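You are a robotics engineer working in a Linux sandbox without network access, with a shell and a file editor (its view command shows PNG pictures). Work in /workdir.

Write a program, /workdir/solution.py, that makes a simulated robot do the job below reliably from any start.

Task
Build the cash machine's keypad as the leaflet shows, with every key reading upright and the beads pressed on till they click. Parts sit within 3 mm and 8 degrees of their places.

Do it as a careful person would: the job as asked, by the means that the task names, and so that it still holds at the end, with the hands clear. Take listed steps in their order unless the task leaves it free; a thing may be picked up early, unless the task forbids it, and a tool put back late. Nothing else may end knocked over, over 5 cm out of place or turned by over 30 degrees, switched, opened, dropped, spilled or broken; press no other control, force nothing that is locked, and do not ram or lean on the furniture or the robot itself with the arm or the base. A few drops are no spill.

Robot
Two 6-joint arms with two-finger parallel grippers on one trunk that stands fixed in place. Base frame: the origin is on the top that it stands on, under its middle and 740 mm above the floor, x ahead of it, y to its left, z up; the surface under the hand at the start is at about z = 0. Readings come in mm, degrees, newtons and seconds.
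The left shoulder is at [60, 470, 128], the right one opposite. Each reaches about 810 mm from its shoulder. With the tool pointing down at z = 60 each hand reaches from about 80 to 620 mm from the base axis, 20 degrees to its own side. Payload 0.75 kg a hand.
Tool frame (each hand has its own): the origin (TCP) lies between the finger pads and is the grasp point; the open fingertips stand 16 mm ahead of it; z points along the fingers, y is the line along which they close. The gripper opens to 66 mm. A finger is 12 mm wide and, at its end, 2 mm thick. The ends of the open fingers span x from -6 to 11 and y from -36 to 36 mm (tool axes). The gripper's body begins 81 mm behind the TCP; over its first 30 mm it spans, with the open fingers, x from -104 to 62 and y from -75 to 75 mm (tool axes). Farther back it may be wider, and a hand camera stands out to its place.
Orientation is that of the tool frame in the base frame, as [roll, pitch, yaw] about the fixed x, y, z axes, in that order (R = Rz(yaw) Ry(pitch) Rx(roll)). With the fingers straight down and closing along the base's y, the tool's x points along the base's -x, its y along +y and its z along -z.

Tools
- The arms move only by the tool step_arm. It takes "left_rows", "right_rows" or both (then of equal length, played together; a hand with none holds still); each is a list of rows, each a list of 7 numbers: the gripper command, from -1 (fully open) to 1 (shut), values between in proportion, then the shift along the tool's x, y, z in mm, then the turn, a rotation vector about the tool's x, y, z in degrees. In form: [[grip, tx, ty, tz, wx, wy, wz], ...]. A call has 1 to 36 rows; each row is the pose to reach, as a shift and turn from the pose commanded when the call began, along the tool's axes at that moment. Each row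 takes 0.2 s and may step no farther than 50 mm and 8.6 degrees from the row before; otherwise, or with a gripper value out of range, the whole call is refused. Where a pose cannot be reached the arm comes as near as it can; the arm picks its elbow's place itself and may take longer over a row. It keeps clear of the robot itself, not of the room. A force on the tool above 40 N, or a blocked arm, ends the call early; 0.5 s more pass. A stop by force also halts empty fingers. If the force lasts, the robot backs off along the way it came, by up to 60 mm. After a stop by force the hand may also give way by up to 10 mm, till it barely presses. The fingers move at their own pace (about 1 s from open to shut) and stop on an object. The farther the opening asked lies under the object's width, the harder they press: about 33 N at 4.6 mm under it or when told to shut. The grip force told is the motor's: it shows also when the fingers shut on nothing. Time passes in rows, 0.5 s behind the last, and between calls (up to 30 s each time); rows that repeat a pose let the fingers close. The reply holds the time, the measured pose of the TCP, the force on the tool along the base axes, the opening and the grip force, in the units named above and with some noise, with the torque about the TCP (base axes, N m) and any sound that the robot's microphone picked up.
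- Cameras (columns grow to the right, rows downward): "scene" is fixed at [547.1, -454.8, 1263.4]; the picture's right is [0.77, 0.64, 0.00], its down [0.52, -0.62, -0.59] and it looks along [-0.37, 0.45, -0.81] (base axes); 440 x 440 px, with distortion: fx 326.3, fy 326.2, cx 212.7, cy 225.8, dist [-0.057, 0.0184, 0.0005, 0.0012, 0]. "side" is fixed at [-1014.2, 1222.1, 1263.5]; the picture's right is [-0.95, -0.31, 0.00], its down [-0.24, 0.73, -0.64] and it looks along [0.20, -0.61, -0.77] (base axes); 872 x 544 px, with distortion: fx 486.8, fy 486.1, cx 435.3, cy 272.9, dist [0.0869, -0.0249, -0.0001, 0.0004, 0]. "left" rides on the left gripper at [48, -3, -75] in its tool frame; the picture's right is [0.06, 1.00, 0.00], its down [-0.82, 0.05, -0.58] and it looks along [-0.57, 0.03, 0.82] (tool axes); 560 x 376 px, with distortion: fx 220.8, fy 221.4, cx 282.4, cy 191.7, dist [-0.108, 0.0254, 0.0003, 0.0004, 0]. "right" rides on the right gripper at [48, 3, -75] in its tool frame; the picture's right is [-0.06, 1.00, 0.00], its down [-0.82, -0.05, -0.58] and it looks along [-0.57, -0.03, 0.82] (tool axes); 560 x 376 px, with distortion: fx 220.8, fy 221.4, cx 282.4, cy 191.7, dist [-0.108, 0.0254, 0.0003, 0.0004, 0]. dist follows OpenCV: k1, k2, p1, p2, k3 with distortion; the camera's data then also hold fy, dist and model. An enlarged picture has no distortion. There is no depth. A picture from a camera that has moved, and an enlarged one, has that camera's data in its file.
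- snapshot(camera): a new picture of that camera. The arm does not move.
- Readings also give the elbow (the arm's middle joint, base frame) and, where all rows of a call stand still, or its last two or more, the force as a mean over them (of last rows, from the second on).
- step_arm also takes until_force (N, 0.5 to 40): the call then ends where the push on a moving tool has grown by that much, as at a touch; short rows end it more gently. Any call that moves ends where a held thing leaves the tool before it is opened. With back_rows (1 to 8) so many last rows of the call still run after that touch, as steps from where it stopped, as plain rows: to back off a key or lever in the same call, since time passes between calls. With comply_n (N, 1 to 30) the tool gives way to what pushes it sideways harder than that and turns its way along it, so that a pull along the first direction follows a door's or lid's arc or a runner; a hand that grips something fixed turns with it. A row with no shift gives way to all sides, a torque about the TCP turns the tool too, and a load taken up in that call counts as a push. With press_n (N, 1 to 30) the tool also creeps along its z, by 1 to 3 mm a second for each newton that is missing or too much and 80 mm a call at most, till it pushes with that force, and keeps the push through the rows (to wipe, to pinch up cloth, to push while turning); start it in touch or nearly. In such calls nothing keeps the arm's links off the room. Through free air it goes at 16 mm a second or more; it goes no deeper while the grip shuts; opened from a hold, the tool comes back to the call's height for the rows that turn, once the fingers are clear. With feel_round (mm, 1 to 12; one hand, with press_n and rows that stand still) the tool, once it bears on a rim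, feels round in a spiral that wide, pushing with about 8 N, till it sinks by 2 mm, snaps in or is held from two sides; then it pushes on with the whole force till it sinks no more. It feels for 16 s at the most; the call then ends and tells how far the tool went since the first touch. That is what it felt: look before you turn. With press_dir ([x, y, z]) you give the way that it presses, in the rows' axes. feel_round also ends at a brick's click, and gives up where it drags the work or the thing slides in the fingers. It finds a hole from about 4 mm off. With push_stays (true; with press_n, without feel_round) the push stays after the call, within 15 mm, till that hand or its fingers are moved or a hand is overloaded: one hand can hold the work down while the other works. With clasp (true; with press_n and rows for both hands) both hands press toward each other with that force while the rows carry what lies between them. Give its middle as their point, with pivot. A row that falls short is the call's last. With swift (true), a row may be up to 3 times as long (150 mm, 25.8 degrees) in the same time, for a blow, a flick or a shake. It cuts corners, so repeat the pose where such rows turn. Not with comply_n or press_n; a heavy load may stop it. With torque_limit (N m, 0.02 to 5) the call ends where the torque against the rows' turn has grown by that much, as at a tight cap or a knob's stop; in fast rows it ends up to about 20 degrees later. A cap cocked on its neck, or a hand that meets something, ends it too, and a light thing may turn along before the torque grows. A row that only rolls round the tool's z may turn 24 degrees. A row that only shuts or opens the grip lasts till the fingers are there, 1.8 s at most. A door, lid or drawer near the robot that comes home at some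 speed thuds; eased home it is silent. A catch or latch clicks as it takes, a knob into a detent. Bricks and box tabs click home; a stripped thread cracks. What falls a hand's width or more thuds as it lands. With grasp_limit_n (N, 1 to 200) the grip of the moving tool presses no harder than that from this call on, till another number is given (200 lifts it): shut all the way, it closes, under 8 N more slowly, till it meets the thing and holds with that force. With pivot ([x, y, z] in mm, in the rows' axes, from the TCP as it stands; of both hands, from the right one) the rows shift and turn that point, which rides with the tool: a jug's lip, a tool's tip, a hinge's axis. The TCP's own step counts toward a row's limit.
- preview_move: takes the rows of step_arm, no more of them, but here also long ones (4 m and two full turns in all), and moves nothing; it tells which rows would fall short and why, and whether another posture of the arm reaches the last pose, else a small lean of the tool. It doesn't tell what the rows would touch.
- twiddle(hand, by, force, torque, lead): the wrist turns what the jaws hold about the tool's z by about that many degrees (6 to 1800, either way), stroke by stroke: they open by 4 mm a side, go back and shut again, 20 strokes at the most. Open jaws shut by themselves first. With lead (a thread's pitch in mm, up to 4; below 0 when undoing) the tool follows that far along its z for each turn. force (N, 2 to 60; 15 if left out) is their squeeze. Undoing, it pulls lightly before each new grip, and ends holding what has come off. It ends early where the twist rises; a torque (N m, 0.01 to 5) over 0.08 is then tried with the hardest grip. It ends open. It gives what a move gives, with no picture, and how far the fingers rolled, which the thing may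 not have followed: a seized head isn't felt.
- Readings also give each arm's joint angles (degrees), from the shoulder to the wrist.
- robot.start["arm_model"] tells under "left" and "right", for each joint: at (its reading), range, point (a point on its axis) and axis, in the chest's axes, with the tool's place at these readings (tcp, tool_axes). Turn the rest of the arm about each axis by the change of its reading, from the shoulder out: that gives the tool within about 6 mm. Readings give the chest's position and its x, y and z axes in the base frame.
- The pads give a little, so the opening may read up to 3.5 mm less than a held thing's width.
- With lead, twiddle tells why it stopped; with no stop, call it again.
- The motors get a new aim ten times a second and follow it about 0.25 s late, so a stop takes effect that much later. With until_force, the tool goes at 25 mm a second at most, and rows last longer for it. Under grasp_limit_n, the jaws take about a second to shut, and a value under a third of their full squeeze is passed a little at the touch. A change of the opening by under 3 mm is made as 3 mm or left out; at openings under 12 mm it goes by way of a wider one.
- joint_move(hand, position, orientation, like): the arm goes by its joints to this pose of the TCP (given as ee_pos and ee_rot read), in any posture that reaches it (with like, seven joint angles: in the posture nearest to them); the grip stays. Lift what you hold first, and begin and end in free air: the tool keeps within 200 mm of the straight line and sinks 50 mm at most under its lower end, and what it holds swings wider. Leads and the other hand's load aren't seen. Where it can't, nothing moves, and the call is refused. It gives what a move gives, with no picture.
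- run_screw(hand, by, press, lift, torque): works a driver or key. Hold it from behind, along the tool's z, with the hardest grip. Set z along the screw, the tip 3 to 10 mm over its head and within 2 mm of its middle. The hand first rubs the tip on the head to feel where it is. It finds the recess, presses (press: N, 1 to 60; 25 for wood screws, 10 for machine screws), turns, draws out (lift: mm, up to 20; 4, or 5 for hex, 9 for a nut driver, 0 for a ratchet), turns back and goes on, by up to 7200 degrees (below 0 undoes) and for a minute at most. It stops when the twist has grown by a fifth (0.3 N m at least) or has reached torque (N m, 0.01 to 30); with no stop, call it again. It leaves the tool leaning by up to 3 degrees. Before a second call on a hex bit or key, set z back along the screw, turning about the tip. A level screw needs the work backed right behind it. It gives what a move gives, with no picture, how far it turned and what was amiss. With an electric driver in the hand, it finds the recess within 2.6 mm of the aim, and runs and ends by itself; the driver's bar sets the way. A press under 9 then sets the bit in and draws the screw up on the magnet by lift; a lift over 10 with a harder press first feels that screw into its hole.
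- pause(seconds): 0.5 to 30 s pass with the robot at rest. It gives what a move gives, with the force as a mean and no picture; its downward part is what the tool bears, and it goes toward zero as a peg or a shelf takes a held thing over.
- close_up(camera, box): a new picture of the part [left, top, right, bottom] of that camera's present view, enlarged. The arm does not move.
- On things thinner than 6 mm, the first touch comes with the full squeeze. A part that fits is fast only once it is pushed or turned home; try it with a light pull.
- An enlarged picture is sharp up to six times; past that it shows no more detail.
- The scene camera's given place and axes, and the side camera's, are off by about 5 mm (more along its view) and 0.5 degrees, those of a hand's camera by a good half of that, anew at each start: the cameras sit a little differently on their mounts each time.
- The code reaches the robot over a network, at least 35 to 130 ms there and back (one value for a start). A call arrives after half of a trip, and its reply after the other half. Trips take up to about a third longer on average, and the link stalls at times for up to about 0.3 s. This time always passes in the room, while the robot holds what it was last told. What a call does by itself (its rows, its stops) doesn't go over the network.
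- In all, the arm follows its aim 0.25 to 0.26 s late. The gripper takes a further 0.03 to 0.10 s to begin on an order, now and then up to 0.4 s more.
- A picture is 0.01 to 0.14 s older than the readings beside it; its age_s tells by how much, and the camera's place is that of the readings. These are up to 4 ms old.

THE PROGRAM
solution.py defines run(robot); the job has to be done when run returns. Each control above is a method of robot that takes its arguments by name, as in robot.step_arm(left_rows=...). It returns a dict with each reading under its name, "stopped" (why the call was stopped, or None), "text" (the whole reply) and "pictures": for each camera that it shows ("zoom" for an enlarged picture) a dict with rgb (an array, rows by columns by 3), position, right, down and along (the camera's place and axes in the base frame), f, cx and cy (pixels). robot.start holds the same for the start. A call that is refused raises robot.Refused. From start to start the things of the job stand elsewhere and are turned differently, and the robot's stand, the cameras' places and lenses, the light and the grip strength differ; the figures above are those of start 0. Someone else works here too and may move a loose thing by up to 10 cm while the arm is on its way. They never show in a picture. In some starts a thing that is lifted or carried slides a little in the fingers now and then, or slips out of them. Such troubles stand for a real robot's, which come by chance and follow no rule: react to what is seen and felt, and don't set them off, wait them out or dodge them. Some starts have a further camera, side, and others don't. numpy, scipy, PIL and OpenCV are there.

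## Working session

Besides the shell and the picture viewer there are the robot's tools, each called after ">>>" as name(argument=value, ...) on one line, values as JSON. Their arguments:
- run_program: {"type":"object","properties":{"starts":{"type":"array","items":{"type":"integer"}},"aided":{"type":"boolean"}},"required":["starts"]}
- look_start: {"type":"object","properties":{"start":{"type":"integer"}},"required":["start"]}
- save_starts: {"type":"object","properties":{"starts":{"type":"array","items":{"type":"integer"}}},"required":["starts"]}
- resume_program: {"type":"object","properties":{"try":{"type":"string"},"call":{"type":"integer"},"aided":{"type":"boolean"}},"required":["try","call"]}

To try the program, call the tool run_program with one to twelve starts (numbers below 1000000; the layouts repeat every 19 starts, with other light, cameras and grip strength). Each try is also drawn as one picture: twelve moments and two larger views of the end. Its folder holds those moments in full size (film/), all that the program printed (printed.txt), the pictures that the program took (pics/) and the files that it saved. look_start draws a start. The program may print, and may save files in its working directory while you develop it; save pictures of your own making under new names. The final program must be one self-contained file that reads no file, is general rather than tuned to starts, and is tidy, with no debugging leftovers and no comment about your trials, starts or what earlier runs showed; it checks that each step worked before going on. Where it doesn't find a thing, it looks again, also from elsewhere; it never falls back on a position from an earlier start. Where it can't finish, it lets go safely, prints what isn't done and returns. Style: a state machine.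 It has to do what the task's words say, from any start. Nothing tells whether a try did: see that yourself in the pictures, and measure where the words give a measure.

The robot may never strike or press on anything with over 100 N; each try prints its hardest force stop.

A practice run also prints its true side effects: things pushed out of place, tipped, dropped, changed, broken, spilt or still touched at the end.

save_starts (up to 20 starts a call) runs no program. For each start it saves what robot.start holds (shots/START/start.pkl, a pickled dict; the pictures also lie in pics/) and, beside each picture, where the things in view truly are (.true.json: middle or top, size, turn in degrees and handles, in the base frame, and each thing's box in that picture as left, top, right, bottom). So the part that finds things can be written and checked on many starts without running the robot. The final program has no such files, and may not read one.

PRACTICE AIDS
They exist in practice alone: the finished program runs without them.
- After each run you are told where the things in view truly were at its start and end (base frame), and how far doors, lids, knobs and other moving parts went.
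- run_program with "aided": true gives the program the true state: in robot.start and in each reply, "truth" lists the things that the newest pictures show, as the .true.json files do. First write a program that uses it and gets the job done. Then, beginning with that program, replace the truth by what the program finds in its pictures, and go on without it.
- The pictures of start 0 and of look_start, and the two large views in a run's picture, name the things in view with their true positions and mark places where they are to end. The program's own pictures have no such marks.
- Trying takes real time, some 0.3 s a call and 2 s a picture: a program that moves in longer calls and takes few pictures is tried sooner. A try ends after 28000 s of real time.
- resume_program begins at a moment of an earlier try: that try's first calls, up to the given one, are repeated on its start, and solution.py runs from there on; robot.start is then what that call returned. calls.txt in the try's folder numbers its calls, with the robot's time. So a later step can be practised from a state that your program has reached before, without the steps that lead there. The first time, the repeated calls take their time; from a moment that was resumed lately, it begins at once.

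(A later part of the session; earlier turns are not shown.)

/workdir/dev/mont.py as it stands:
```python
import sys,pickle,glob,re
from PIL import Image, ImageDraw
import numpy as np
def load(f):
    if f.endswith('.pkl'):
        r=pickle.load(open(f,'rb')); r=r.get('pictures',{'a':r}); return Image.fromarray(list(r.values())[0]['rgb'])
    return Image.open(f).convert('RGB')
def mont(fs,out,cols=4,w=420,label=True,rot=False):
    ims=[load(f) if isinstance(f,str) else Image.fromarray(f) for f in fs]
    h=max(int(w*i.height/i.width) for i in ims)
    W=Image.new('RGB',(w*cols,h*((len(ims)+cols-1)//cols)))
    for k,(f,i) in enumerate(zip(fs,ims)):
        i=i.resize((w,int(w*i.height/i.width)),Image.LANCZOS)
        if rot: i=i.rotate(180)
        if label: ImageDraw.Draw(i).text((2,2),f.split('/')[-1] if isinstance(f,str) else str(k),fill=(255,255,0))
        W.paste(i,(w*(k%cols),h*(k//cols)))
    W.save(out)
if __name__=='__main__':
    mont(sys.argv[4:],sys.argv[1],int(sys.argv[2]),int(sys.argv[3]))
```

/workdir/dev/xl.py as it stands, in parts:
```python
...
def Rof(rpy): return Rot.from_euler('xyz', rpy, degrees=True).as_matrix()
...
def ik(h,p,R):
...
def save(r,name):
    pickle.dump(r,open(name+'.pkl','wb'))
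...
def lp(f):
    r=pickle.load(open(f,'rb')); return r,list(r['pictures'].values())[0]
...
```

```bash
cd /workdir; python3 - <<'E'
import json,glob
for s in [0,1,2,3,5,6,8,10,13,14,15,16,18]:
    th={}
    for f in glob.glob(f'shots/{s}/pics/*.true.json'):
        d=json.load(open(f))
        for t in d['things']: th[t['name']+str(t['centre'])]=t
    nm={'one':'1','two':'2','three':'3','four':'4','five':'5','six':'6','seven':'7','eight':'8','nine':'9'}
    def sh(n):
        w=n.split()
        return nm[w[1]] if w[0]=='number' else {'push':'sw','spring':'st','key':'F'}.get(w[0],w[0][:4])
    print(s,' '.join(f"{sh(t['name'])}:{int(t['centre'][0])},{int(t['centre'][1])},{int(t['centre'][2])}/{int(t['yaw'])}"+(f"^{t['tilt']}" if t['tilt'] else '') for k,t in th.items()))
E
ls runs/007_start16 runs/005_start2 | tr '\n' ' '
```

```text
0 sw:336,220,16/-101 st:425,252,23/-102^18 F:350,-215,23/-90 1:205,401,19/33 2:103,18,11/-165 3:172,67,19/1 4:458,322,15/127^18 5:229,-210,19/42 6:142,141,13/78^90 7:94,-117,11/-172 8:331,387,19/-135 9:399,56,19/159 canc:418,418,19/44 conf:169,-251,19/87 red:406,205,16/13 red:410,0,16/53
1 sw:357,93,16/-67 st:487,47,16/-4 F:400,-365,23/-90 1:218,310,11/123 2:93,-155,11/162 3:281,46,19/78 4:367,255,19/55 5:270,-385,19/-87 6:490,203,19/95 7:219,-225,19/2 8:482,245,19/-81 9:372,23,19/52 canc:483,154,19/96 conf:247,-455,19/-45 red:504,-189,8/-104^90 red:446,-55,16/-77
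2 sw:429,1,16/124 st:342,183,16/-174 F:350,-315,23/-90 1:287,205,19/48 2:88,-91,11/79 3:275,74,19/90 4:276,356,13/159^90 5:144,-329,13/-104^90 6:138,233,13/-87^90 7:142,-220,13/-106^90 8:360,377,11/-18 9:459,148,14/-98^22 canc:443,273,19/52 conf:229,-424,19/71 red:454,-189,8/-128 red:415,-141,16/-44
3 sw:458,-4,16/-109 st:406,115,16/-90 F:400,-365,23/-90 1:518,147,13/160^90 2:138,-241,11/-2 3:220,55,19/-172 4:438,179,19/-139 5:270,-385,19/-87 6:269,164,19/20 7:139,-182,11/50 8:346,184,19/133 9:373,70,19/84 canc:211,-52,18/87^25 conf:233,-433,19/78 red:514,-114,8/-96^90 red:444,-128,16/-139
5 sw:384,-131,16/-120 st:450,130,15/-56^90 F:350,-315,23/-90 1:400,285,19/-136 2:78,-99,11/-121 3:283,167,19/-7 4:153,127,15/25^38 5:151,-300,14/10^23 6:237,343,15/-162^26 7:210,-275,19/-82 8:156,0,15/-82^27 9:300,85,19/158 canc:243,109,19/-74 conf:188,-395,19/144 red:391,-184,16/-122 red:457,-88,8/-110
6 sw:359,163,16/-92 st:357,215,16/-90 F:350,-265,23/-90 1:287,374,19/-84 2:154,-227,15/-90^25 3:228,391,16/155^30 4:151,150,15/-161^25 5:233,-278,19/-60 6:149,215,14/-38^16 7:122,-129,11/-148 8:364,394,15/110^26 9:290,155,19/-76 canc:438,353,19/101 conf:190,-362,19/-140 red:441,187,16/173 red:444,-8,16/-30
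8 sw:509,51,11/-163^25 st:449,-13,16/-2 F:400,-365,23/-90 1:325,186,19/82 2:252,-250,19/68 3:490,217,19/-137 4:236,129,19/98 5:231,-346,19/-92 6:191,52,13/6^90 7:141,-304,11/16 8:261,238,19/41 9:520,-88,13/-12^90 canc:378,245,19/0 conf:209,-441,17/-81^16 red:508,-178,8/-148 red:465,-210,16/-167
10 sw:513,101,10/-106^90 st:442,194,16/-96 F:400,-215,23/-90 1:367,425,19/176 2:282,-128,19/68 3:273,183,19/38 4:306,293,19/24 5:202,-221,14/-95^23 6:312,379,19/99 7:150,-1,11/-28 8:221,319,19/-53 9:520,28,13/-8^90 canc:254,405,19/147 conf:248,-317,19/-128 red:433,-81,16/135 red:504,-134,8/-3
13 sw:354,42,16/-174 st:406,115,16/-90 F:400,-365,23/-90 1:314,291,15/34^20 2:160,-334,11/56 3:326,126,19/179 4:504,212,16/52^22 5:199,-472,11/-87 6:432,253,19/-139 7:200,-213,14/51^16 8:233,145,19/-86 9:479,24,19/59 canc:339,189,19/-118 conf:210,-428,17/-86^17 red:509,-63,8/95^90 red:510,-160,8/-178
14 sw:403,34,16/-155 st:469,137,16/-177 F:400,-365,23/-90 1:325,74,19/-177 2:131,-216,11/-38 3:410,183,19/103 4:220,79,19/23 5:246,-455,19/132 6:189,118,13/20^90 7:292,-252,19/127 8:198,171,14/117^18 9:441,-159,19/-96 canc:458,287,17/-179^21 conf:207,-356,17/147^16 red:508,-51,8/-86^90 red:486,29,16/72
15 sw:508,143,11/-72^27 st:406,165,16/-90 F:400,-315,23/-90 1:441,303,19/-90 2:149,-125,11/-19 3:228,251,19/129 4:389,298,19/102 5:327,-445,19/167 6:297,323,19/-146 7:201,-155,11/90 8:219,79,19/60 9:451,117,19/109 canc:298,231,19/130 conf:199,-373,16/-72^11 red:430,51,16/122 red:446,-88,16/-149
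16 sw:358,78,16/46 st:447,54,16/12 F:350,-365,23/-90 1:308,295,11/94 2:97,-212,11/75 3:435,140,19/-89 4:380,125,19/46 5:173,-398,19/119 6:365,271,19/-23 7:120,-312,11/88 8:352,213,19/-153 9:291,108,19/165 canc:455,242,16/-61^15 conf:229,-376,19/-23 red:427,-119,16/138 red:297,-240,16/-92
18 sw:508,-11,11/-83^24 st:407,215,16/-90 F:400,-265,23/-90 1:250,167,19/-111 2:216,-83,19/136 3:277,283,19/65 4:480,317,19/31 5:241,-302,19/-93 6:305,358,19/81 7:140,-59,11/-58 8:493,259,19/136 9:521,20,13/79^90 canc:357,269,19/38 conf:248,-382,19/-109 red:440,161,16/118 red:487,188,16/0
runs/005_start2: calls.txt film film.png n0.pkl n1.pkl n10.pkl n11.pkl n12.pkl n13.pkl n14.pkl n15.pkl n2.pkl n3.pkl n4.pkl n5.pkl n6.pkl n7.pkl n8.pkl n9.pkl ov0.pkl ov1.pkl ov2.pkl ov3.pkl ov4.pkl ov5.pkl ov6.pkl ov7.pkl pics printed.txt scene.pkl solution.py truth.json z0.pkl z0.png z1.pkl z1.png z10.pkl z10.png z11.pkl z11.png z12.pkl z12.png z13.pkl z13.png z14.pkl z14.png z15.pkl z15.png z2.pkl z2.png z3.pkl z3.png z4.pkl z4.png z5.pkl z5.png z6.pkl z6.png z7.pkl z7.png z8.pkl z8.png z9.pkl z9.png  runs/007_start16: base0.pkl base1.pkl base2.pkl base3.pkl base4.pkl calls.txt confirm_key229_a.pkl confirm_key229_b.pkl film film.png frame0.pkl frame1.pkl frame2.pkl log.txt number_eight_key352_a.pkl number_five_key173_a.pkl number_four_key380_a.pkl number_nine_key291_a.pkl number_one_key308_a.pkl number_six_key365_a.pkl number_three_key435_a.pkl pics printed.txt push_switch358_a.pkl push_switch358_b.pkl red_bead297_a.pkl red_bead297_b.pkl red_bead427_a.pkl red_bead427_b.pkl solution.py spring_stick447_b.pkl truth.json 
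```

View /workdir/v/scenes.png

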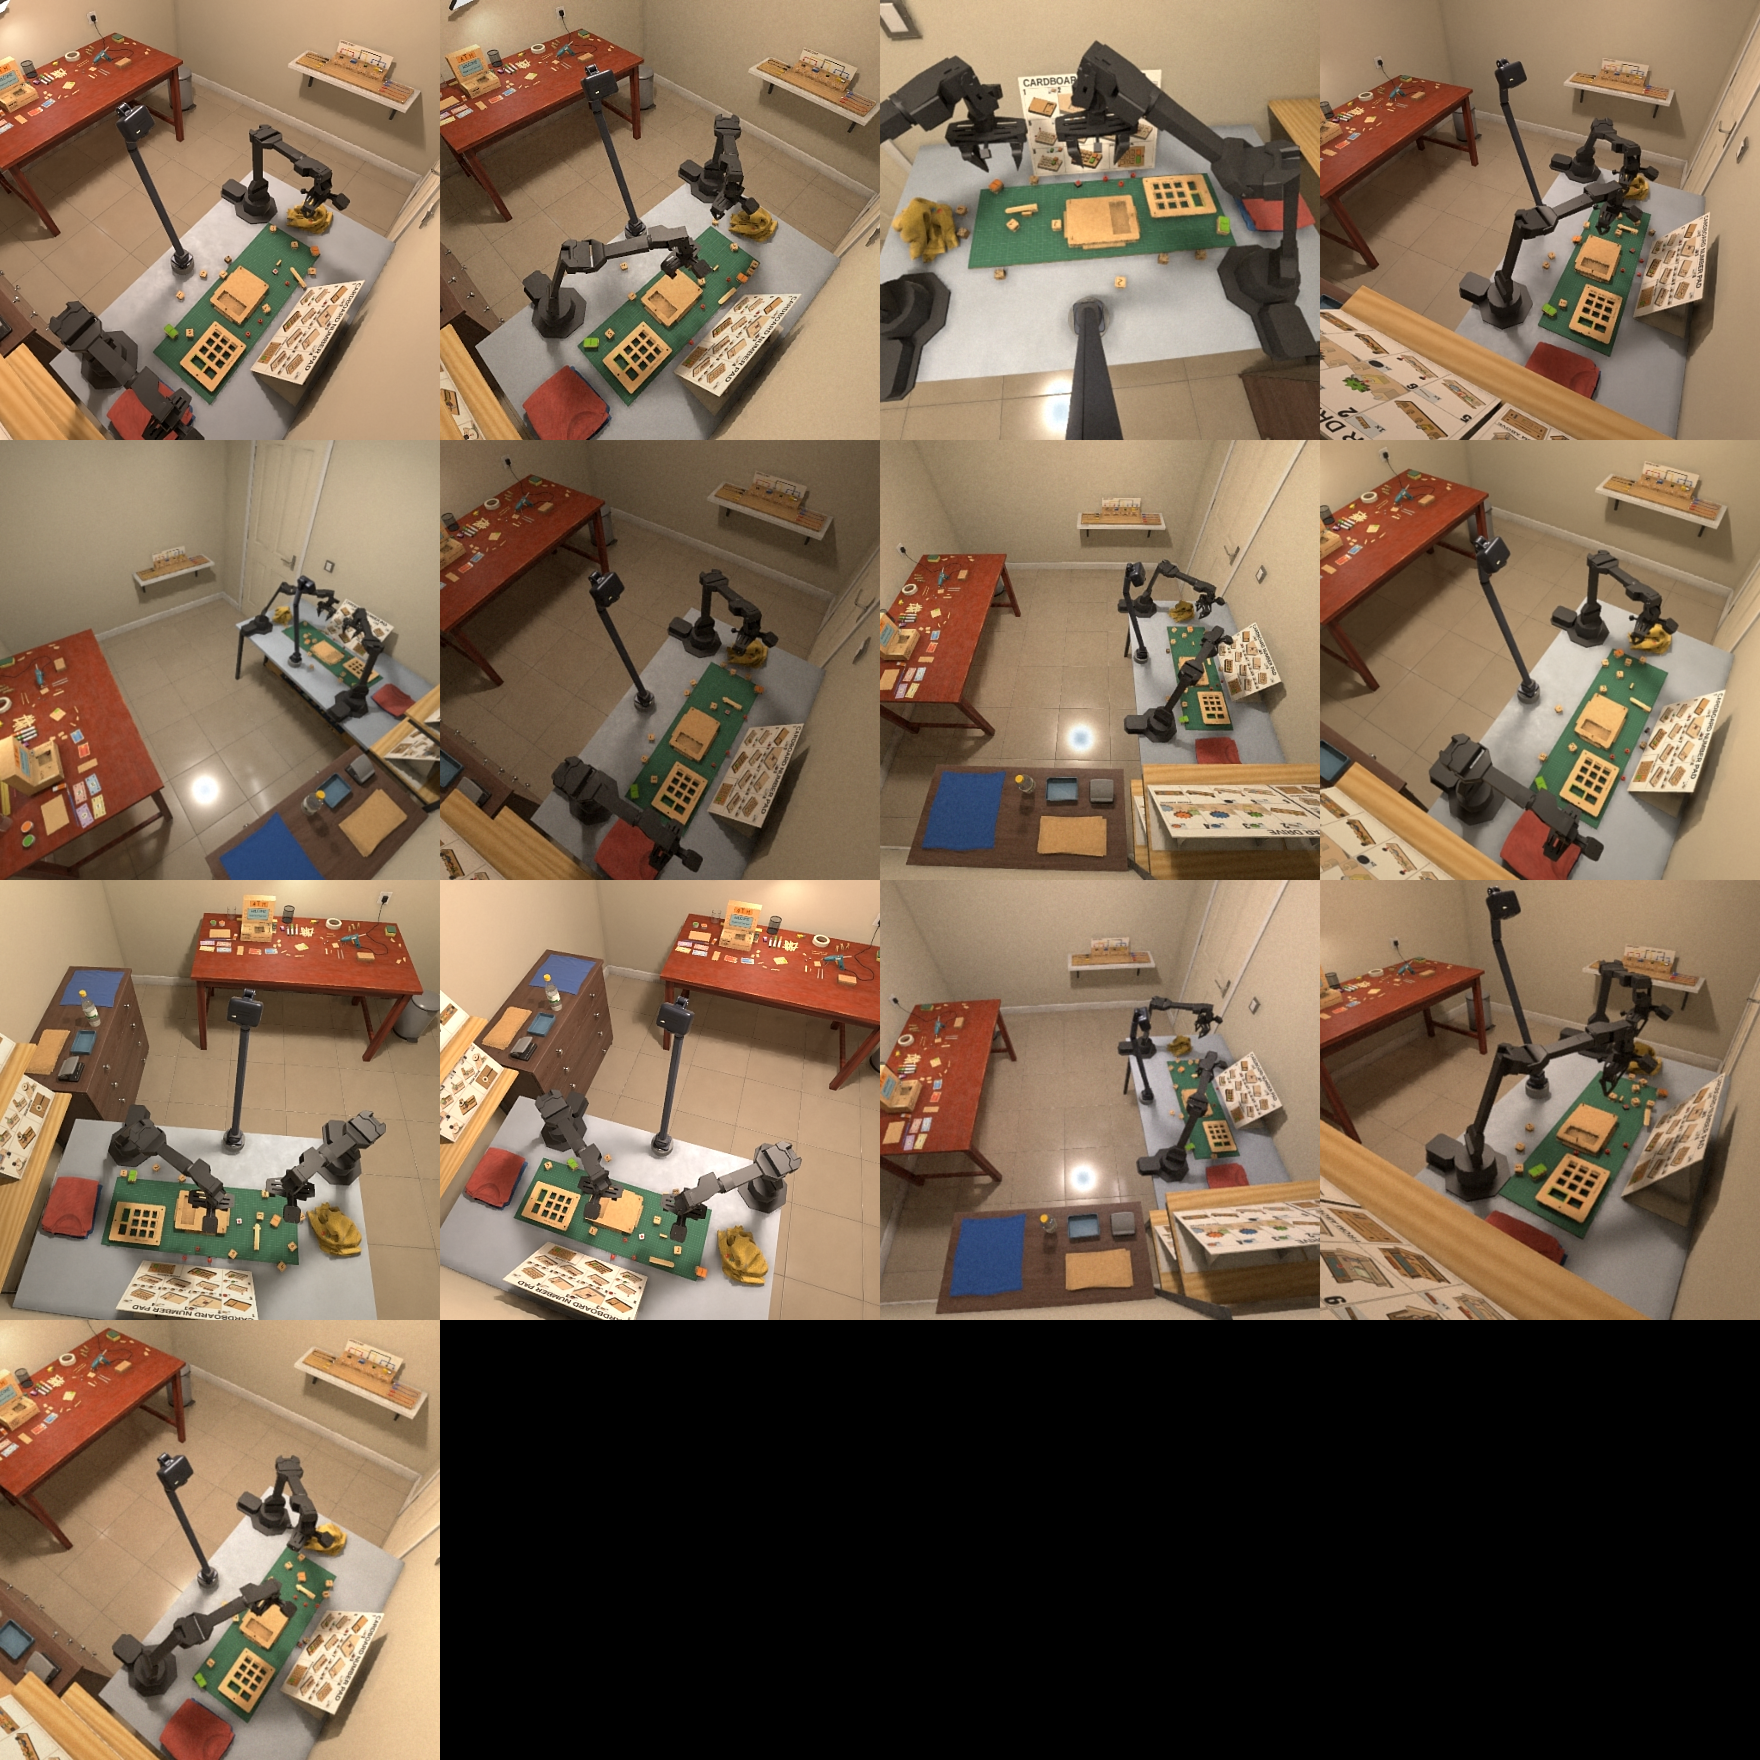

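```bash
cd /workdir; python3 dev/mont.py v/a.png 6 330 runs/005_start2/z*.png runs/005_start5/z*.png runs/005_start10/z{0,1,9,10}.png; python3 - <<'E'
import sys; sys.path.insert(0,'dev')
from xl import *
for i in range(8):
    r,p=lp(f'runs/005_start2/ov{i}.pkl'); Image.fromarray(p['rgb']).save(f'/tmp/ov{i}.png'); print(list(r['pictures']),np.round(p['position']),np.round(p['along'],2))
E
python3 dev/mont.py v/b.png 3 560 /tmp/ov?.png
```

```text
['left'] [371. 378. 312.] [ 0.34  0.03 -0.94]
['left'] [344. 148. 313.] [ 0.42  0.03 -0.91]
['left'] [223. 326. 314.] [ 0.34  0.03 -0.94]
['left'] [190.  89. 314.] [ 0.35  0.04 -0.94]
['right'] [ 372. -380.  313.] [ 0.34 -0.02 -0.94]
['right'] [ 343. -149.  314.] [ 0.42 -0.03 -0.91]
['right'] [ 224. -328.  314.] [ 0.34 -0.03 -0.94]
['right'] [193. -91. 317.] [ 0.35 -0.03 -0.94]
```

View /workdir/v/a.png

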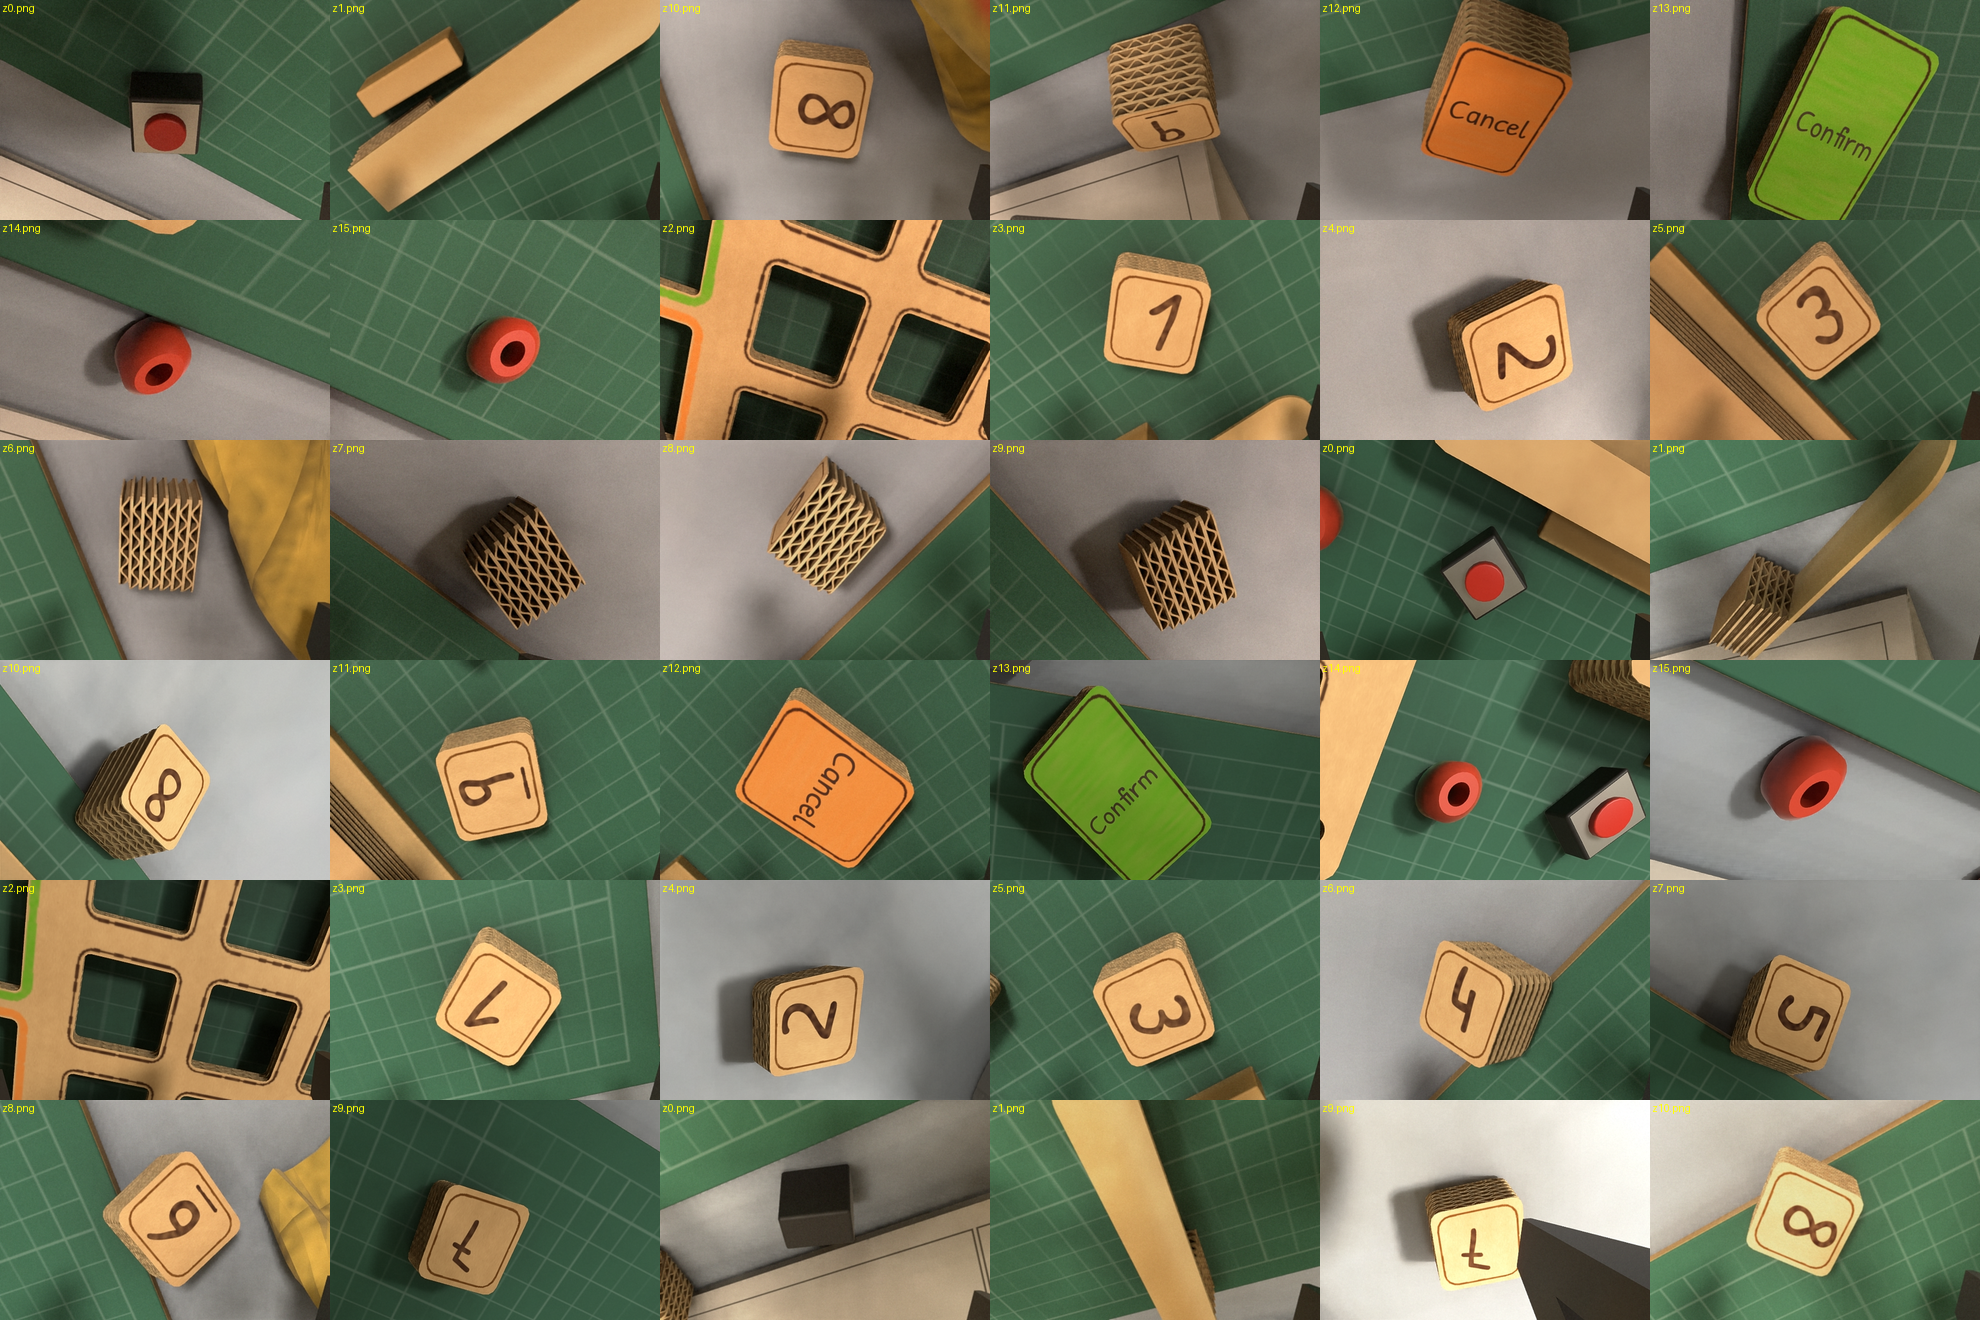

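View /workdir/v/b.png

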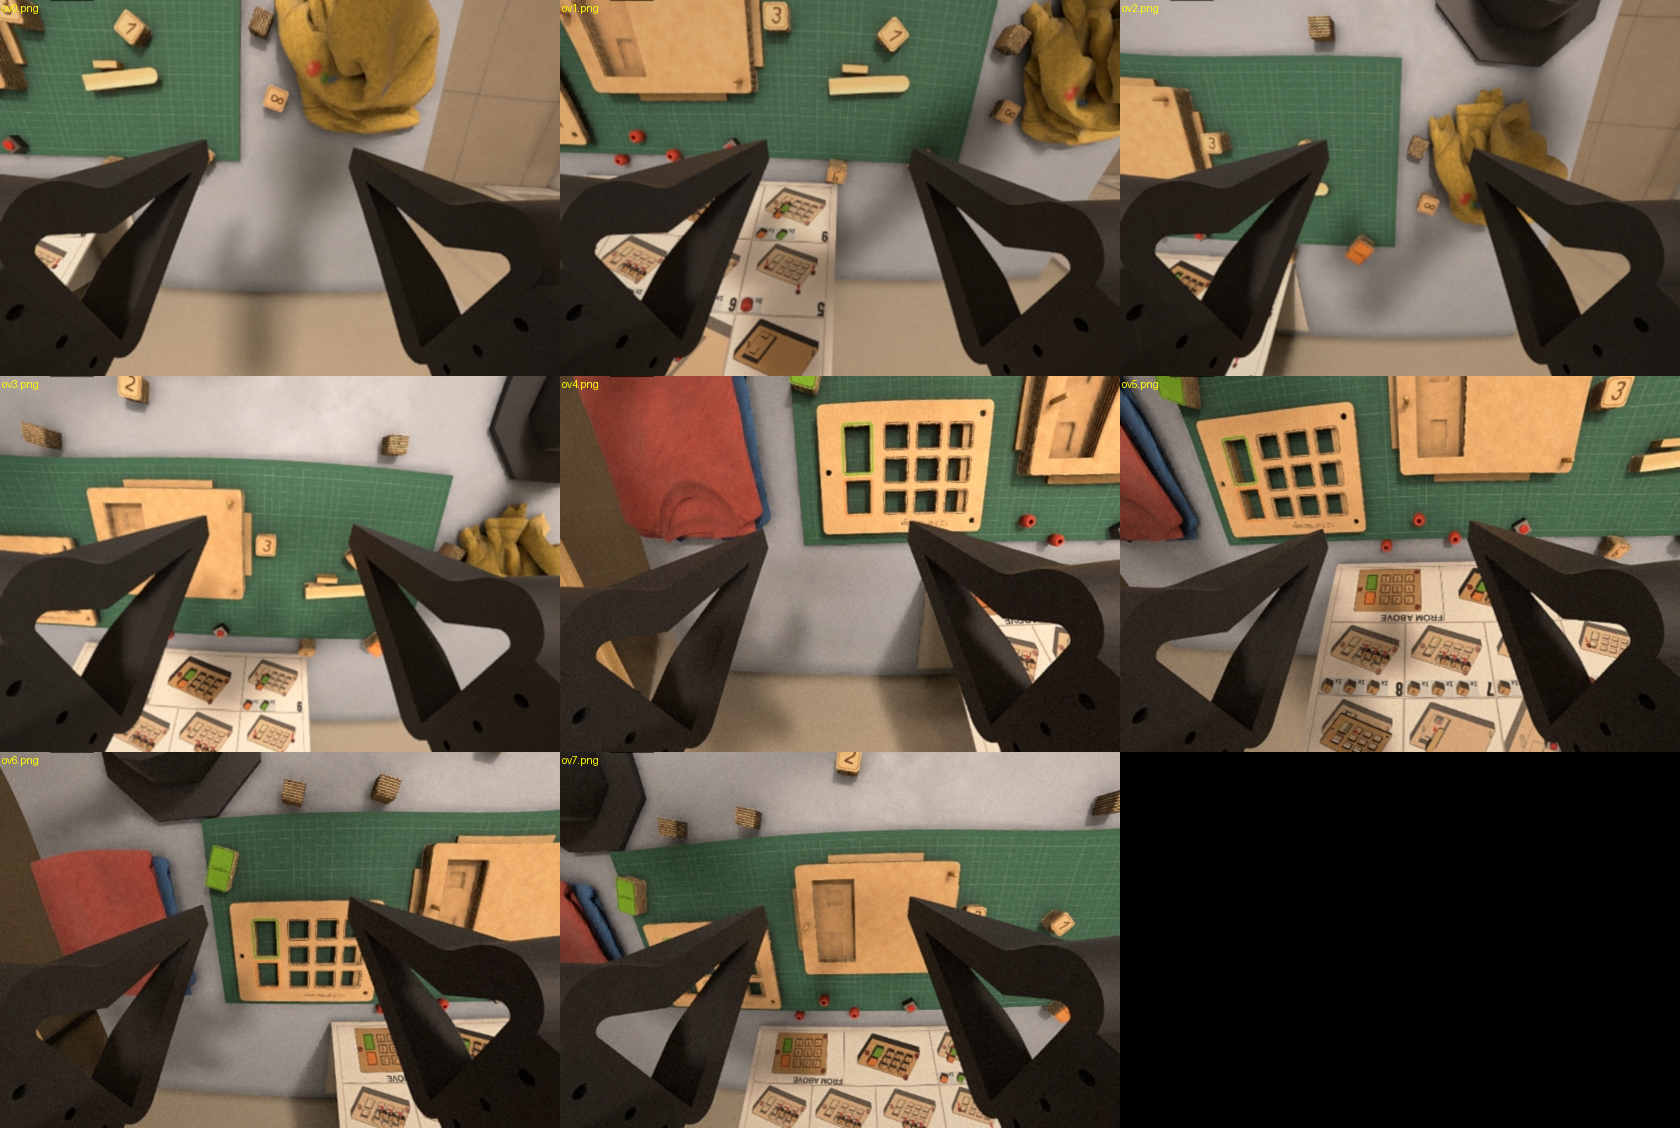

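```bash
cd /workdir; ls runs/006_start2; cat runs/006_start2/solution.py; python3 - <<'E'
import sys; sys.path.insert(0,'dev')
from xl import *
import glob
for i,f in enumerate(sorted(glob.glob('runs/006_start2/f*.pkl'))):
    r,p=lp(f); Image.fromarray(p['rgb']).save(f'/tmp/f_{os.path.basename(f)[:-4]}.png'); print(f,{k:v for k,v in p.items() if k!='rgb'})
E
python3 dev/mont.py v/a.png 3 560 /tmp/f_*.png
```

```text
calls.txt
data.pkl
f0.pkl
f1.pkl
f2.pkl
f3.pkl
f4.pkl
f5.pkl
f6.pkl
film
film.png
g0.pkl
g1.pkl
g2.pkl
g3.pkl
gz0.pkl
gz0.png
gz1.pkl
gz1.png
gz2.pkl
gz2.png
gz3.pkl
gz3.png
log.txt
pics
printed.txt
r0.pkl
r1.pkl
r2.pkl
r3.pkl
solution.py
import sys; sys.path.insert(0,'/workdir/dev')
from xl import *
def run(robot):
    sys.stdout=open('log.txt','w')
    x=X(robot)
    home={'left':([250,400,220],DOWN),'right':([250,-400,220],DOWN)}
    for h in home: x.gj(h,*home[h])
    x.gj('right',[300,-100,130],DOWN)
    x.gj('left',[300,130,130],Rz(-90)@Ry(-45)@DOWN)
    for k,(yaw,g) in enumerate([(0,-1),(90,0.2),(90,1),(90,-1)]):
        x.g['right']=g
        x.gj('right',[300,-100,130],Rz(yaw)@DOWN,hold=6)
        r=robot.snapshot(camera='left'); save(r,f'g{k}')
        save(x.last,f'r{k}')
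        x.zoom_at('left',r['pictures']['left'],[300,-100,170],110,f'gz{k}')
    x.gj('left',*home['left'])
    rng=np.random.default_rng(1); data=[]
    for h,c in (('left',[330,230,90]),('right',[260,-230,110]),('right',[330,-100,110])):
        x.gj(h,np.array(c)+[0,0,60],DOWN)
        x.gj(h,c,DOWN)
        q0=ik(h,*x.cmd[h])[0]; q=q0.copy()
        for k in range(45):
            amp=np.array([1.2,1.5,1.5,2,2,2])*(1 if k%3==0 else 0.3)
            q=q0+0.7*(q-q0)+rng.uniform(-1,1,6)*amp*1.5
            r=x.gj(h,*fk(h,q),hold=int(k%2)*2)
            pic=robot.snapshot(camera=h)['pictures'][h] if k<20 else None
            data.append((h,q.copy(),r,pic))
        x.gj(h,np.array(c)+[0,0,60],DOWN)
        x.gj(h,*home[h])
    save(data,'data')
    x.gj('right',[330,-100,140],DOWN)
    for k,g in enumerate([-1,-0.5,0,0.3,0.6,0.7,1]):
        x.g['right']=g; r=x.go('right',[330,-100,140],DOWN,hold=5); print(g,r['right_gripper_width'],r['right_grasp_force'])
        p=robot.close_up(camera='right',box=[180,100,390,240]); p['w']=r['right_gripper_width']; p['r']=r; save(p,f'f{k}')
    print(robot.preview_move(right_rows=[[0,240,0,0,0,0,0],[0,240,0,60,0,0,-50],[0,-300,0,60,0,0,-50]]))
    sys.stdout.flush()
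runs/006_start2/f0.pkl {'position': array([280.1, -99.4, 216.1]), 'right': array([0.0563, 0.9984, 0.0047]), 'down': array([ 0.8192, -0.0489,  0.5715]), 'along': array([ 0.5708, -0.0283, -0.8205]), 'f': 563.9, 'cx': 272.9, 'cy': 246.3, 'age_s': 0.04}
runs/006_start2/f1.pkl {'position': array([280.6, -98.9, 216.4]), 'right': array([0.0557, 0.9984, 0.0071]), 'down': array([ 0.8184, -0.0498,  0.5724]), 'along': array([ 0.5719, -0.026 , -0.8199]), 'f': 563.9, 'cx': 272.9, 'cy': 246.3, 'age_s': 0.019}
runs/006_start2/f2.pkl {'position': array([280.7, -98.6, 216.3]), 'right': array([0.0586, 0.9982, 0.0077]), 'down': array([ 0.8184, -0.0524,  0.5723]), 'along': array([ 0.5717, -0.0272, -0.82  ]), 'f': 563.9, 'cx': 272.9, 'cy': 246.3, 'age_s': 0.019}
runs/006_start2/f3.pkl {'position': array([280.9, -98.3, 216.1]), 'right': array([0.0586, 0.9983, 0.0046]), 'down': array([ 0.8191, -0.0507,  0.5713]), 'along': array([ 0.5706, -0.0297, -0.8207]), 'f': 563.9, 'cx': 272.9, 'cy': 246.3, 'age_s': 0.033}
runs/006_start2/f4.pkl {'position': array([281.5, -98.2, 215.7]), 'right': array([0.0581, 0.9983, 0.0053]), 'down': array([ 0.8166, -0.0506,  0.575 ]), 'along': array([ 0.5742, -0.0291, -0.8181]), 'f': 563.9, 'cx': 272.9, 'cy': 246.3, 'age_s': 0.036}
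runs/006_start2/f5.pkl {'position': array([281.4, -98.1, 215.6]), 'right': array([0.0582, 0.9983, 0.0056]), 'down': array([ 0.8169, -0.0508,  0.5746]), 'along': array([ 0.5738, -0.0288, -0.8184]), 'f': 563.9, 'cx': 272.9, 'cy': 246.3, 'age_s': 0.036}
runs/006_start2/f6.pkl {'position': array([281.4, -98. , 215.5]), 'right': array([0.0583, 0.9983, 0.006 ]), 'down': array([ 0.8171, -0.0512,  0.5742]), 'along': array([ 0.5734, -0.0285, -0.8187]), 'f': 563.9, 'cx': 272.9, 'cy': 246.3, 'age_s': 0.029}
```

View /workdir/v/a.png

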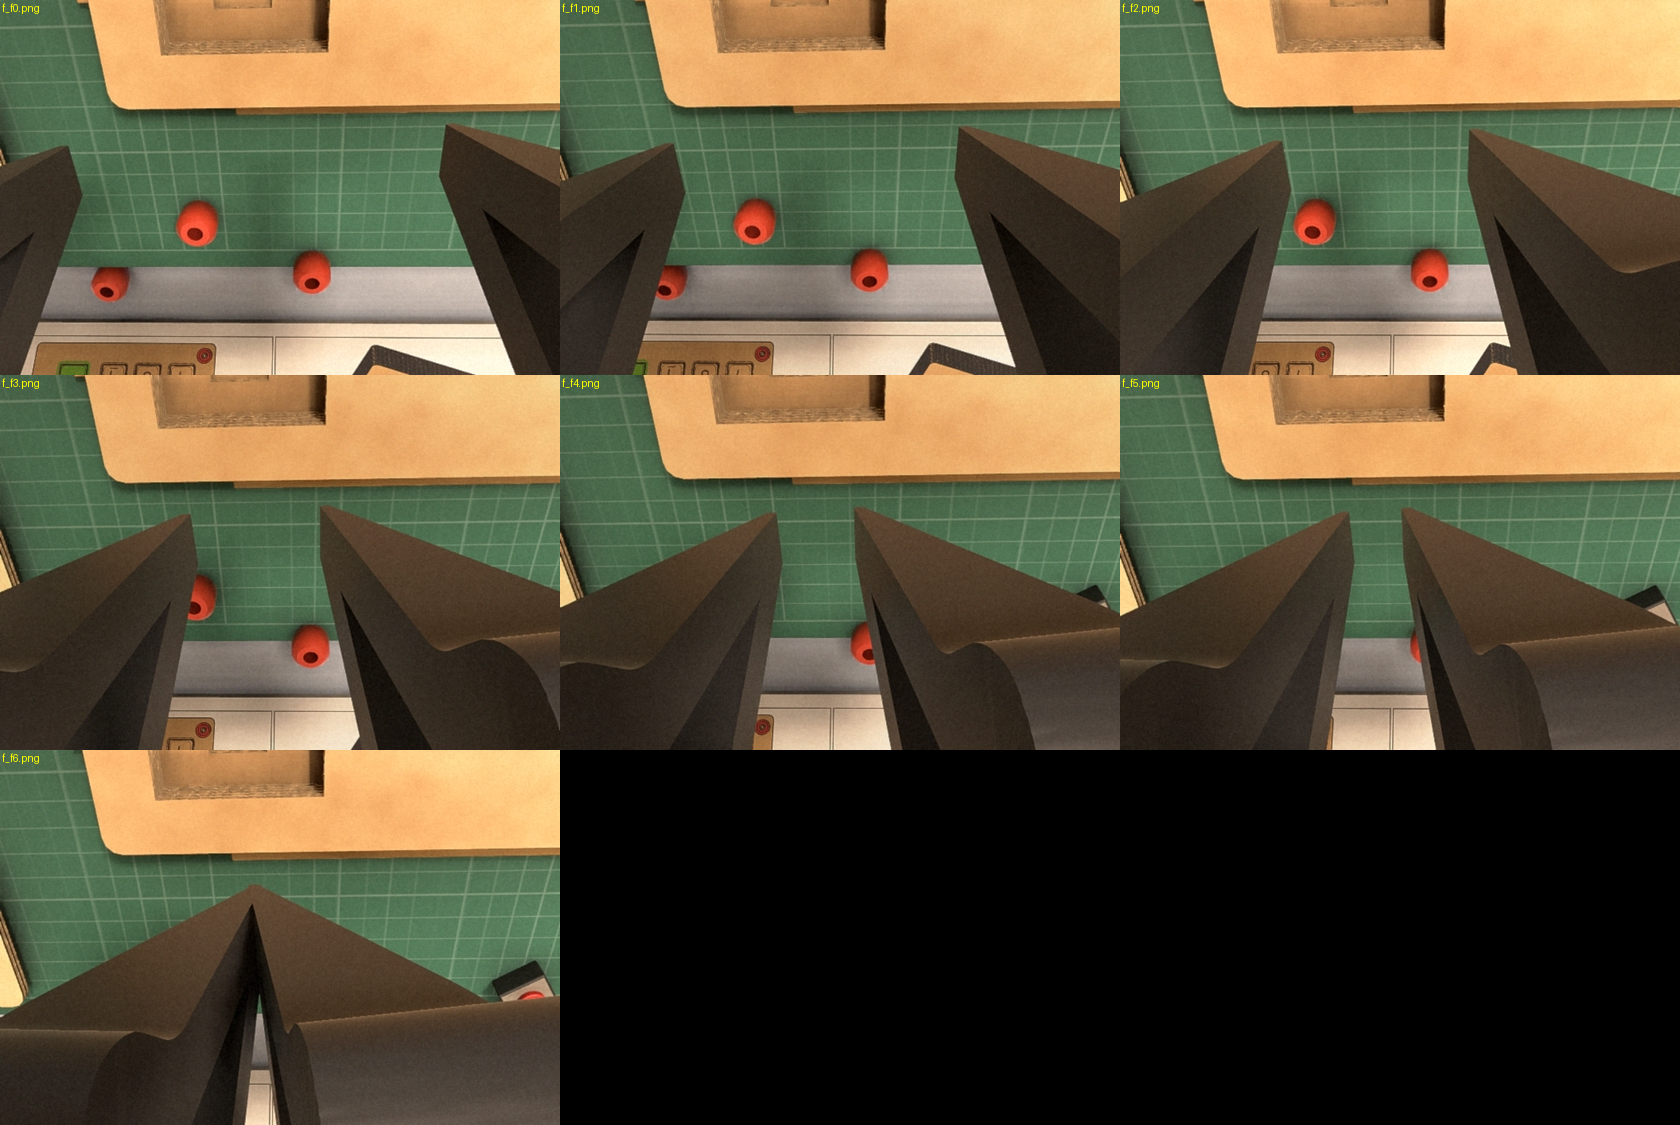

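```bash
cd /workdir; python3 - <<'E'
import sys; sys.path.insert(0,'dev')
from xl import *
np.set_printoptions(suppress=True,linewidth=200,precision=2)
from scipy.optimize import least_squares
for d in ('006_start2','006_start15'):
    D=pickle.load(open(f'runs/{d}/data.pkl','rb'))
    for b in range(3):
        S=D[45*b:45*b+45]; h=S[0][0]
        C=np.array([s[1] for s in S]); M=np.array([ik(h,np.array(s[2][h+'_ee_pos']),Rof(s[2][h+'_ee_rot']))[0] for s in S])
        out=[]
        for j in range(6):
            def f(x): return np.clip(M[:-1,j],C[1:,j]+x[0]-x[1],C[1:,j]+x[0]+x[1])-M[1:,j]
            r=least_squares(f,[0,0.15],loss='soft_l1',f_scale=.05); out.append((*r.x,r.fun.std()))
        print(d,h,C[0]); print(np.array(out).T)
    print(np.c_[np.diff(C[:,0]),np.diff(M[:,0]),(C-M)[1:,0],np.diff(C[:,1]),np.diff(M[:,1]),(C-M)[1:,1],np.diff(C[:,2]),np.diff(M[:,2]),(C-M)[1:,2]][:26])
print(S[3][2]['text'])
E
```

```text
006_start2 left [-41.59   8.03 108.15   2.69  63.11 -42.09]
[[ 0.05  0.15  0.   -0.13  0.05  0.04]
 [ 0.16  0.62  0.42  0.18  0.29  0.16]
 [ 0.09  0.07  0.1   0.12  0.15  0.16]]
006_start2 right [ 48.87  -4.63 117.36   2.25  65.55  47.69]
[[-0.12 -0.21  0.36  0.28 -0.36 -0.24]
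 [ 0.16  0.5   0.38  0.15  0.27  0.13]
 [ 0.11  0.07  0.11  0.14  0.14  0.18]]
006_start2 right [55.45 23.67 83.46  1.05 76.96 54.33]
[[-0.07  0.04  0.4   0.19 -0.26 -0.11]
 [ 0.13  0.81  0.3   0.12  0.23  0.16]
 [ 0.07  0.07  0.14  0.12  0.16  0.12]]
[[-0.16 -0.07 -0.06 -0.54  0.07  0.14 -0.66 -0.27 -0.37]
 [-0.77 -0.83  0.    0.05 -0.04  0.23 -0.36 -0.35 -0.38]
 [-1.36 -1.36  0.   -2.33 -1.41 -0.69 -1.9  -1.44 -0.84]
 [ 0.24  0.    0.23 -0.2  -0.2  -0.69  0.62  0.07 -0.29]
 [ 0.07  0.07  0.24  0.86 -0.08  0.25  0.24  0.29 -0.34]
 [ 0.94  1.06  0.11  0.03  0.07  0.21  1.62  1.44 -0.16]
 [ 0.24  0.14  0.21  0.65  0.01  0.85  0.02  0.23 -0.38]
 [ 0.2   0.12  0.28 -0.41  0.11  0.34  0.49  0.27 -0.15]
 [ 0.87  1.04  0.11 -0.71 -0.04 -0.34  0.54  0.51 -0.13]
 [-0.83 -0.62 -0.1  -0.39  0.02 -0.75 -0.11 -0.04 -0.19]
 [-0.46 -0.49 -0.08 -0.21 -0.13 -0.83 -0.24  0.08 -0.51]
 [ 1.14  0.87  0.19  2.31  0.9   0.58  1.59  0.8   0.28]
 [-0.93 -0.79  0.05 -0.25  0.01  0.33 -0.37  0.14 -0.22]
 [ 0.06 -0.    0.11 -0.67  0.06 -0.39 -1.14 -0.79 -0.57]
 [-1.25 -1.31  0.17  0.44 -0.05  0.1  -0.26 -0.18 -0.65]
 [-0.17  0.02 -0.02 -0.14  0.02 -0.06 -0.86 -0.76 -0.76]
 [ 0.16  0.05  0.09 -0.37  0.02 -0.46  0.05 -0.32 -0.39]
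 [ 1.22  1.22  0.08  1.78  0.54  0.78  2.08  1.8  -0.11]
 [-0.3  -0.04 -0.17 -0.1   0.04  0.64 -1.05 -0.38 -0.79]
 [ 0.   -0.05 -0.12 -0.05  0.05  0.53  0.2  -0.08 -0.51]
 [-1.06 -1.12 -0.06 -1.39  0.06 -0.92  1.62  1.08  0.03]
 [-0.22 -0.27 -0.01 -0.07 -0.13 -0.86 -1.12 -0.41 -0.68]
 [ 0.17  0.06  0.1   0.49 -0.05 -0.32 -0.14 -0.09 -0.73]
 [-0.06 -0.    0.05 -1.17 -0.47 -1.02  0.13 -0.05 -0.55]
 [-0.08 -0.01 -0.03  0.54  0.   -0.49 -0.31 -0.19 -0.67]
 [ 0.16 -0.    0.14 -0.29 -0.06 -0.73 -0.71 -0.56 -0.83]]
006_start15 left [-41.59   8.03 108.15   2.69  63.11 -42.09]
[[-0.04  0.27  0.01  0.33  0.11 -0.18]
 [ 0.14  0.57  0.32  0.13  0.3   0.2 ]
 [ 0.1   0.07  0.1   0.14  0.15  0.18]]
006_start15 right [ 48.87  -4.63 117.36   2.25  65.55  47.69]
[[-0.1  -0.27  0.32  0.29 -0.17 -0.13]
 [ 0.2   0.48  0.33  0.2   0.24  0.14]
 [ 0.12  0.06  0.1   0.16  0.13  0.2 ]]
006_start15 right [55.45 23.67 83.46  1.05 76.96 54.33]
[[-0.06  0.11  0.23  0.18 -0.07 -0.03]
 [ 0.11  0.77  0.34  0.12  0.11  0.17]
 [ 0.08  0.08  0.16  0.1   0.2   0.16]]
[[-0.16 -0.02 -0.05 -0.54  0.06 -0.02 -0.66  0.02 -0.29]
 [-0.77 -0.73 -0.09  0.05 -0.03  0.06 -0.36 -0.05 -0.6 ]
 [-1.36 -1.41 -0.04 -2.33 -1.29 -0.97 -1.9  -2.09 -0.41]
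 [ 0.24 -0.01  0.2  -0.2  -0.39 -0.78  0.62  0.08  0.13]
 [ 0.07  0.03  0.25  0.86  0.01  0.08  0.24  0.06  0.31]
 [ 0.94  1.06  0.12  0.03  0.01  0.09  1.62  1.76  0.17]
 [ 0.24  0.23  0.12  0.65  0.27  0.48  0.02  0.09  0.1 ]
 [ 0.2   0.24  0.08 -0.41  0.04  0.04  0.49  0.34  0.25]
 [ 0.87  0.93  0.03 -0.71 -0.04 -0.64  0.54  0.57  0.22]
 [-0.83 -0.7  -0.11 -0.39 -0.01 -1.02 -0.11 -0.04  0.15]
 [-0.46 -0.56 -0.01 -0.21 -0.25 -0.98 -0.24  0.07 -0.16]
 [ 1.14  0.8   0.33  2.31  0.62  0.71  1.59  1.36  0.07]
 [-0.93 -0.63  0.03 -0.25  0.1   0.36 -0.37  0.19 -0.48]
 [ 0.06  0.01  0.08 -0.67 -0.02 -0.28 -1.14 -0.79 -0.83]
 [-1.25 -1.21  0.03  0.44  0.    0.16 -0.26 -0.6  -0.49]
 [-0.17 -0.03 -0.11 -0.14  0.02  0.   -0.86 -0.76 -0.59]
 [ 0.16 -0.01  0.06 -0.37  0.02 -0.39  0.05 -0.22 -0.32]
 [ 1.22  1.    0.28  1.78  0.71  0.68  2.08  1.59  0.17]
 [-0.3  -0.01 -0.01 -0.1   0.08  0.49 -1.05 -0.37 -0.51]
 [ 0.    0.02 -0.03 -0.05 -0.    0.44  0.2  -0.05 -0.26]
 [-1.06 -0.99 -0.1  -1.39 -0.07 -0.89  1.62  1.27  0.08]
 [-0.22 -0.33  0.01 -0.07 -0.01 -0.95 -1.12 -0.43 -0.61]
 [ 0.17  0.12  0.06  0.49 -0.07 -0.39 -0.14 -0.35 -0.39]
 [-0.06 -0.    0.   -1.17 -0.72 -0.83  0.13 -0.1  -0.16]
 [-0.08 -0.   -0.08  0.54 -0.06 -0.23 -0.31  0.02 -0.49]
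 [ 0.16 -0.05  0.13 -0.29  0.06 -0.58 -0.71 -0.73 -0.47]]
time: 144.7
left_ee_pos: [249.7, 399.1, 219.8]
left_ee_rot: [-179.8, 0.2, 179.9]
left_ft_force: [1.5, -0.3, 0.2]
left_mean force: [0.95, -0.85, 0.16]
left_wrist_torque: [0.01, -0.02, 0.03]
left_gripper_width: 66.0
left_grasp_force: 0.1
left_joint angles: [20.4, -30.0, 0.0, 119.6, 0.2, 90.1, 20.2]
left_elbow: [-32.2, 503.9, 418.0]
right_ee_pos: [347.1, -97.3, 118.5]
right_ee_rot: [178.6, 3.3, 178.1]
right_ft_force: [1.2, 2.4, -5.1]
right_mean force: [1.78, 2.74, -4.66]
right_wrist_torque: [-0.11, 0.2, -0.05]
right_gripper_width: 65.6
right_grasp_force: 0.0
right_joint angles: [53.2, 21.9, 0.0, 80.8, -1.9, 74.2, 55.4]
right_elbow: [159.9, -336.0, 384.1]
right joints allow a turn about the tool's z of: [120.0, -230.0]
chest position: [0.1, 0.0, 128.0]
chest axes: [[1.0, 0.0, 0.0], [0.0, 1.0, 0.0], [0.0, 0.0, 1.0]]
```

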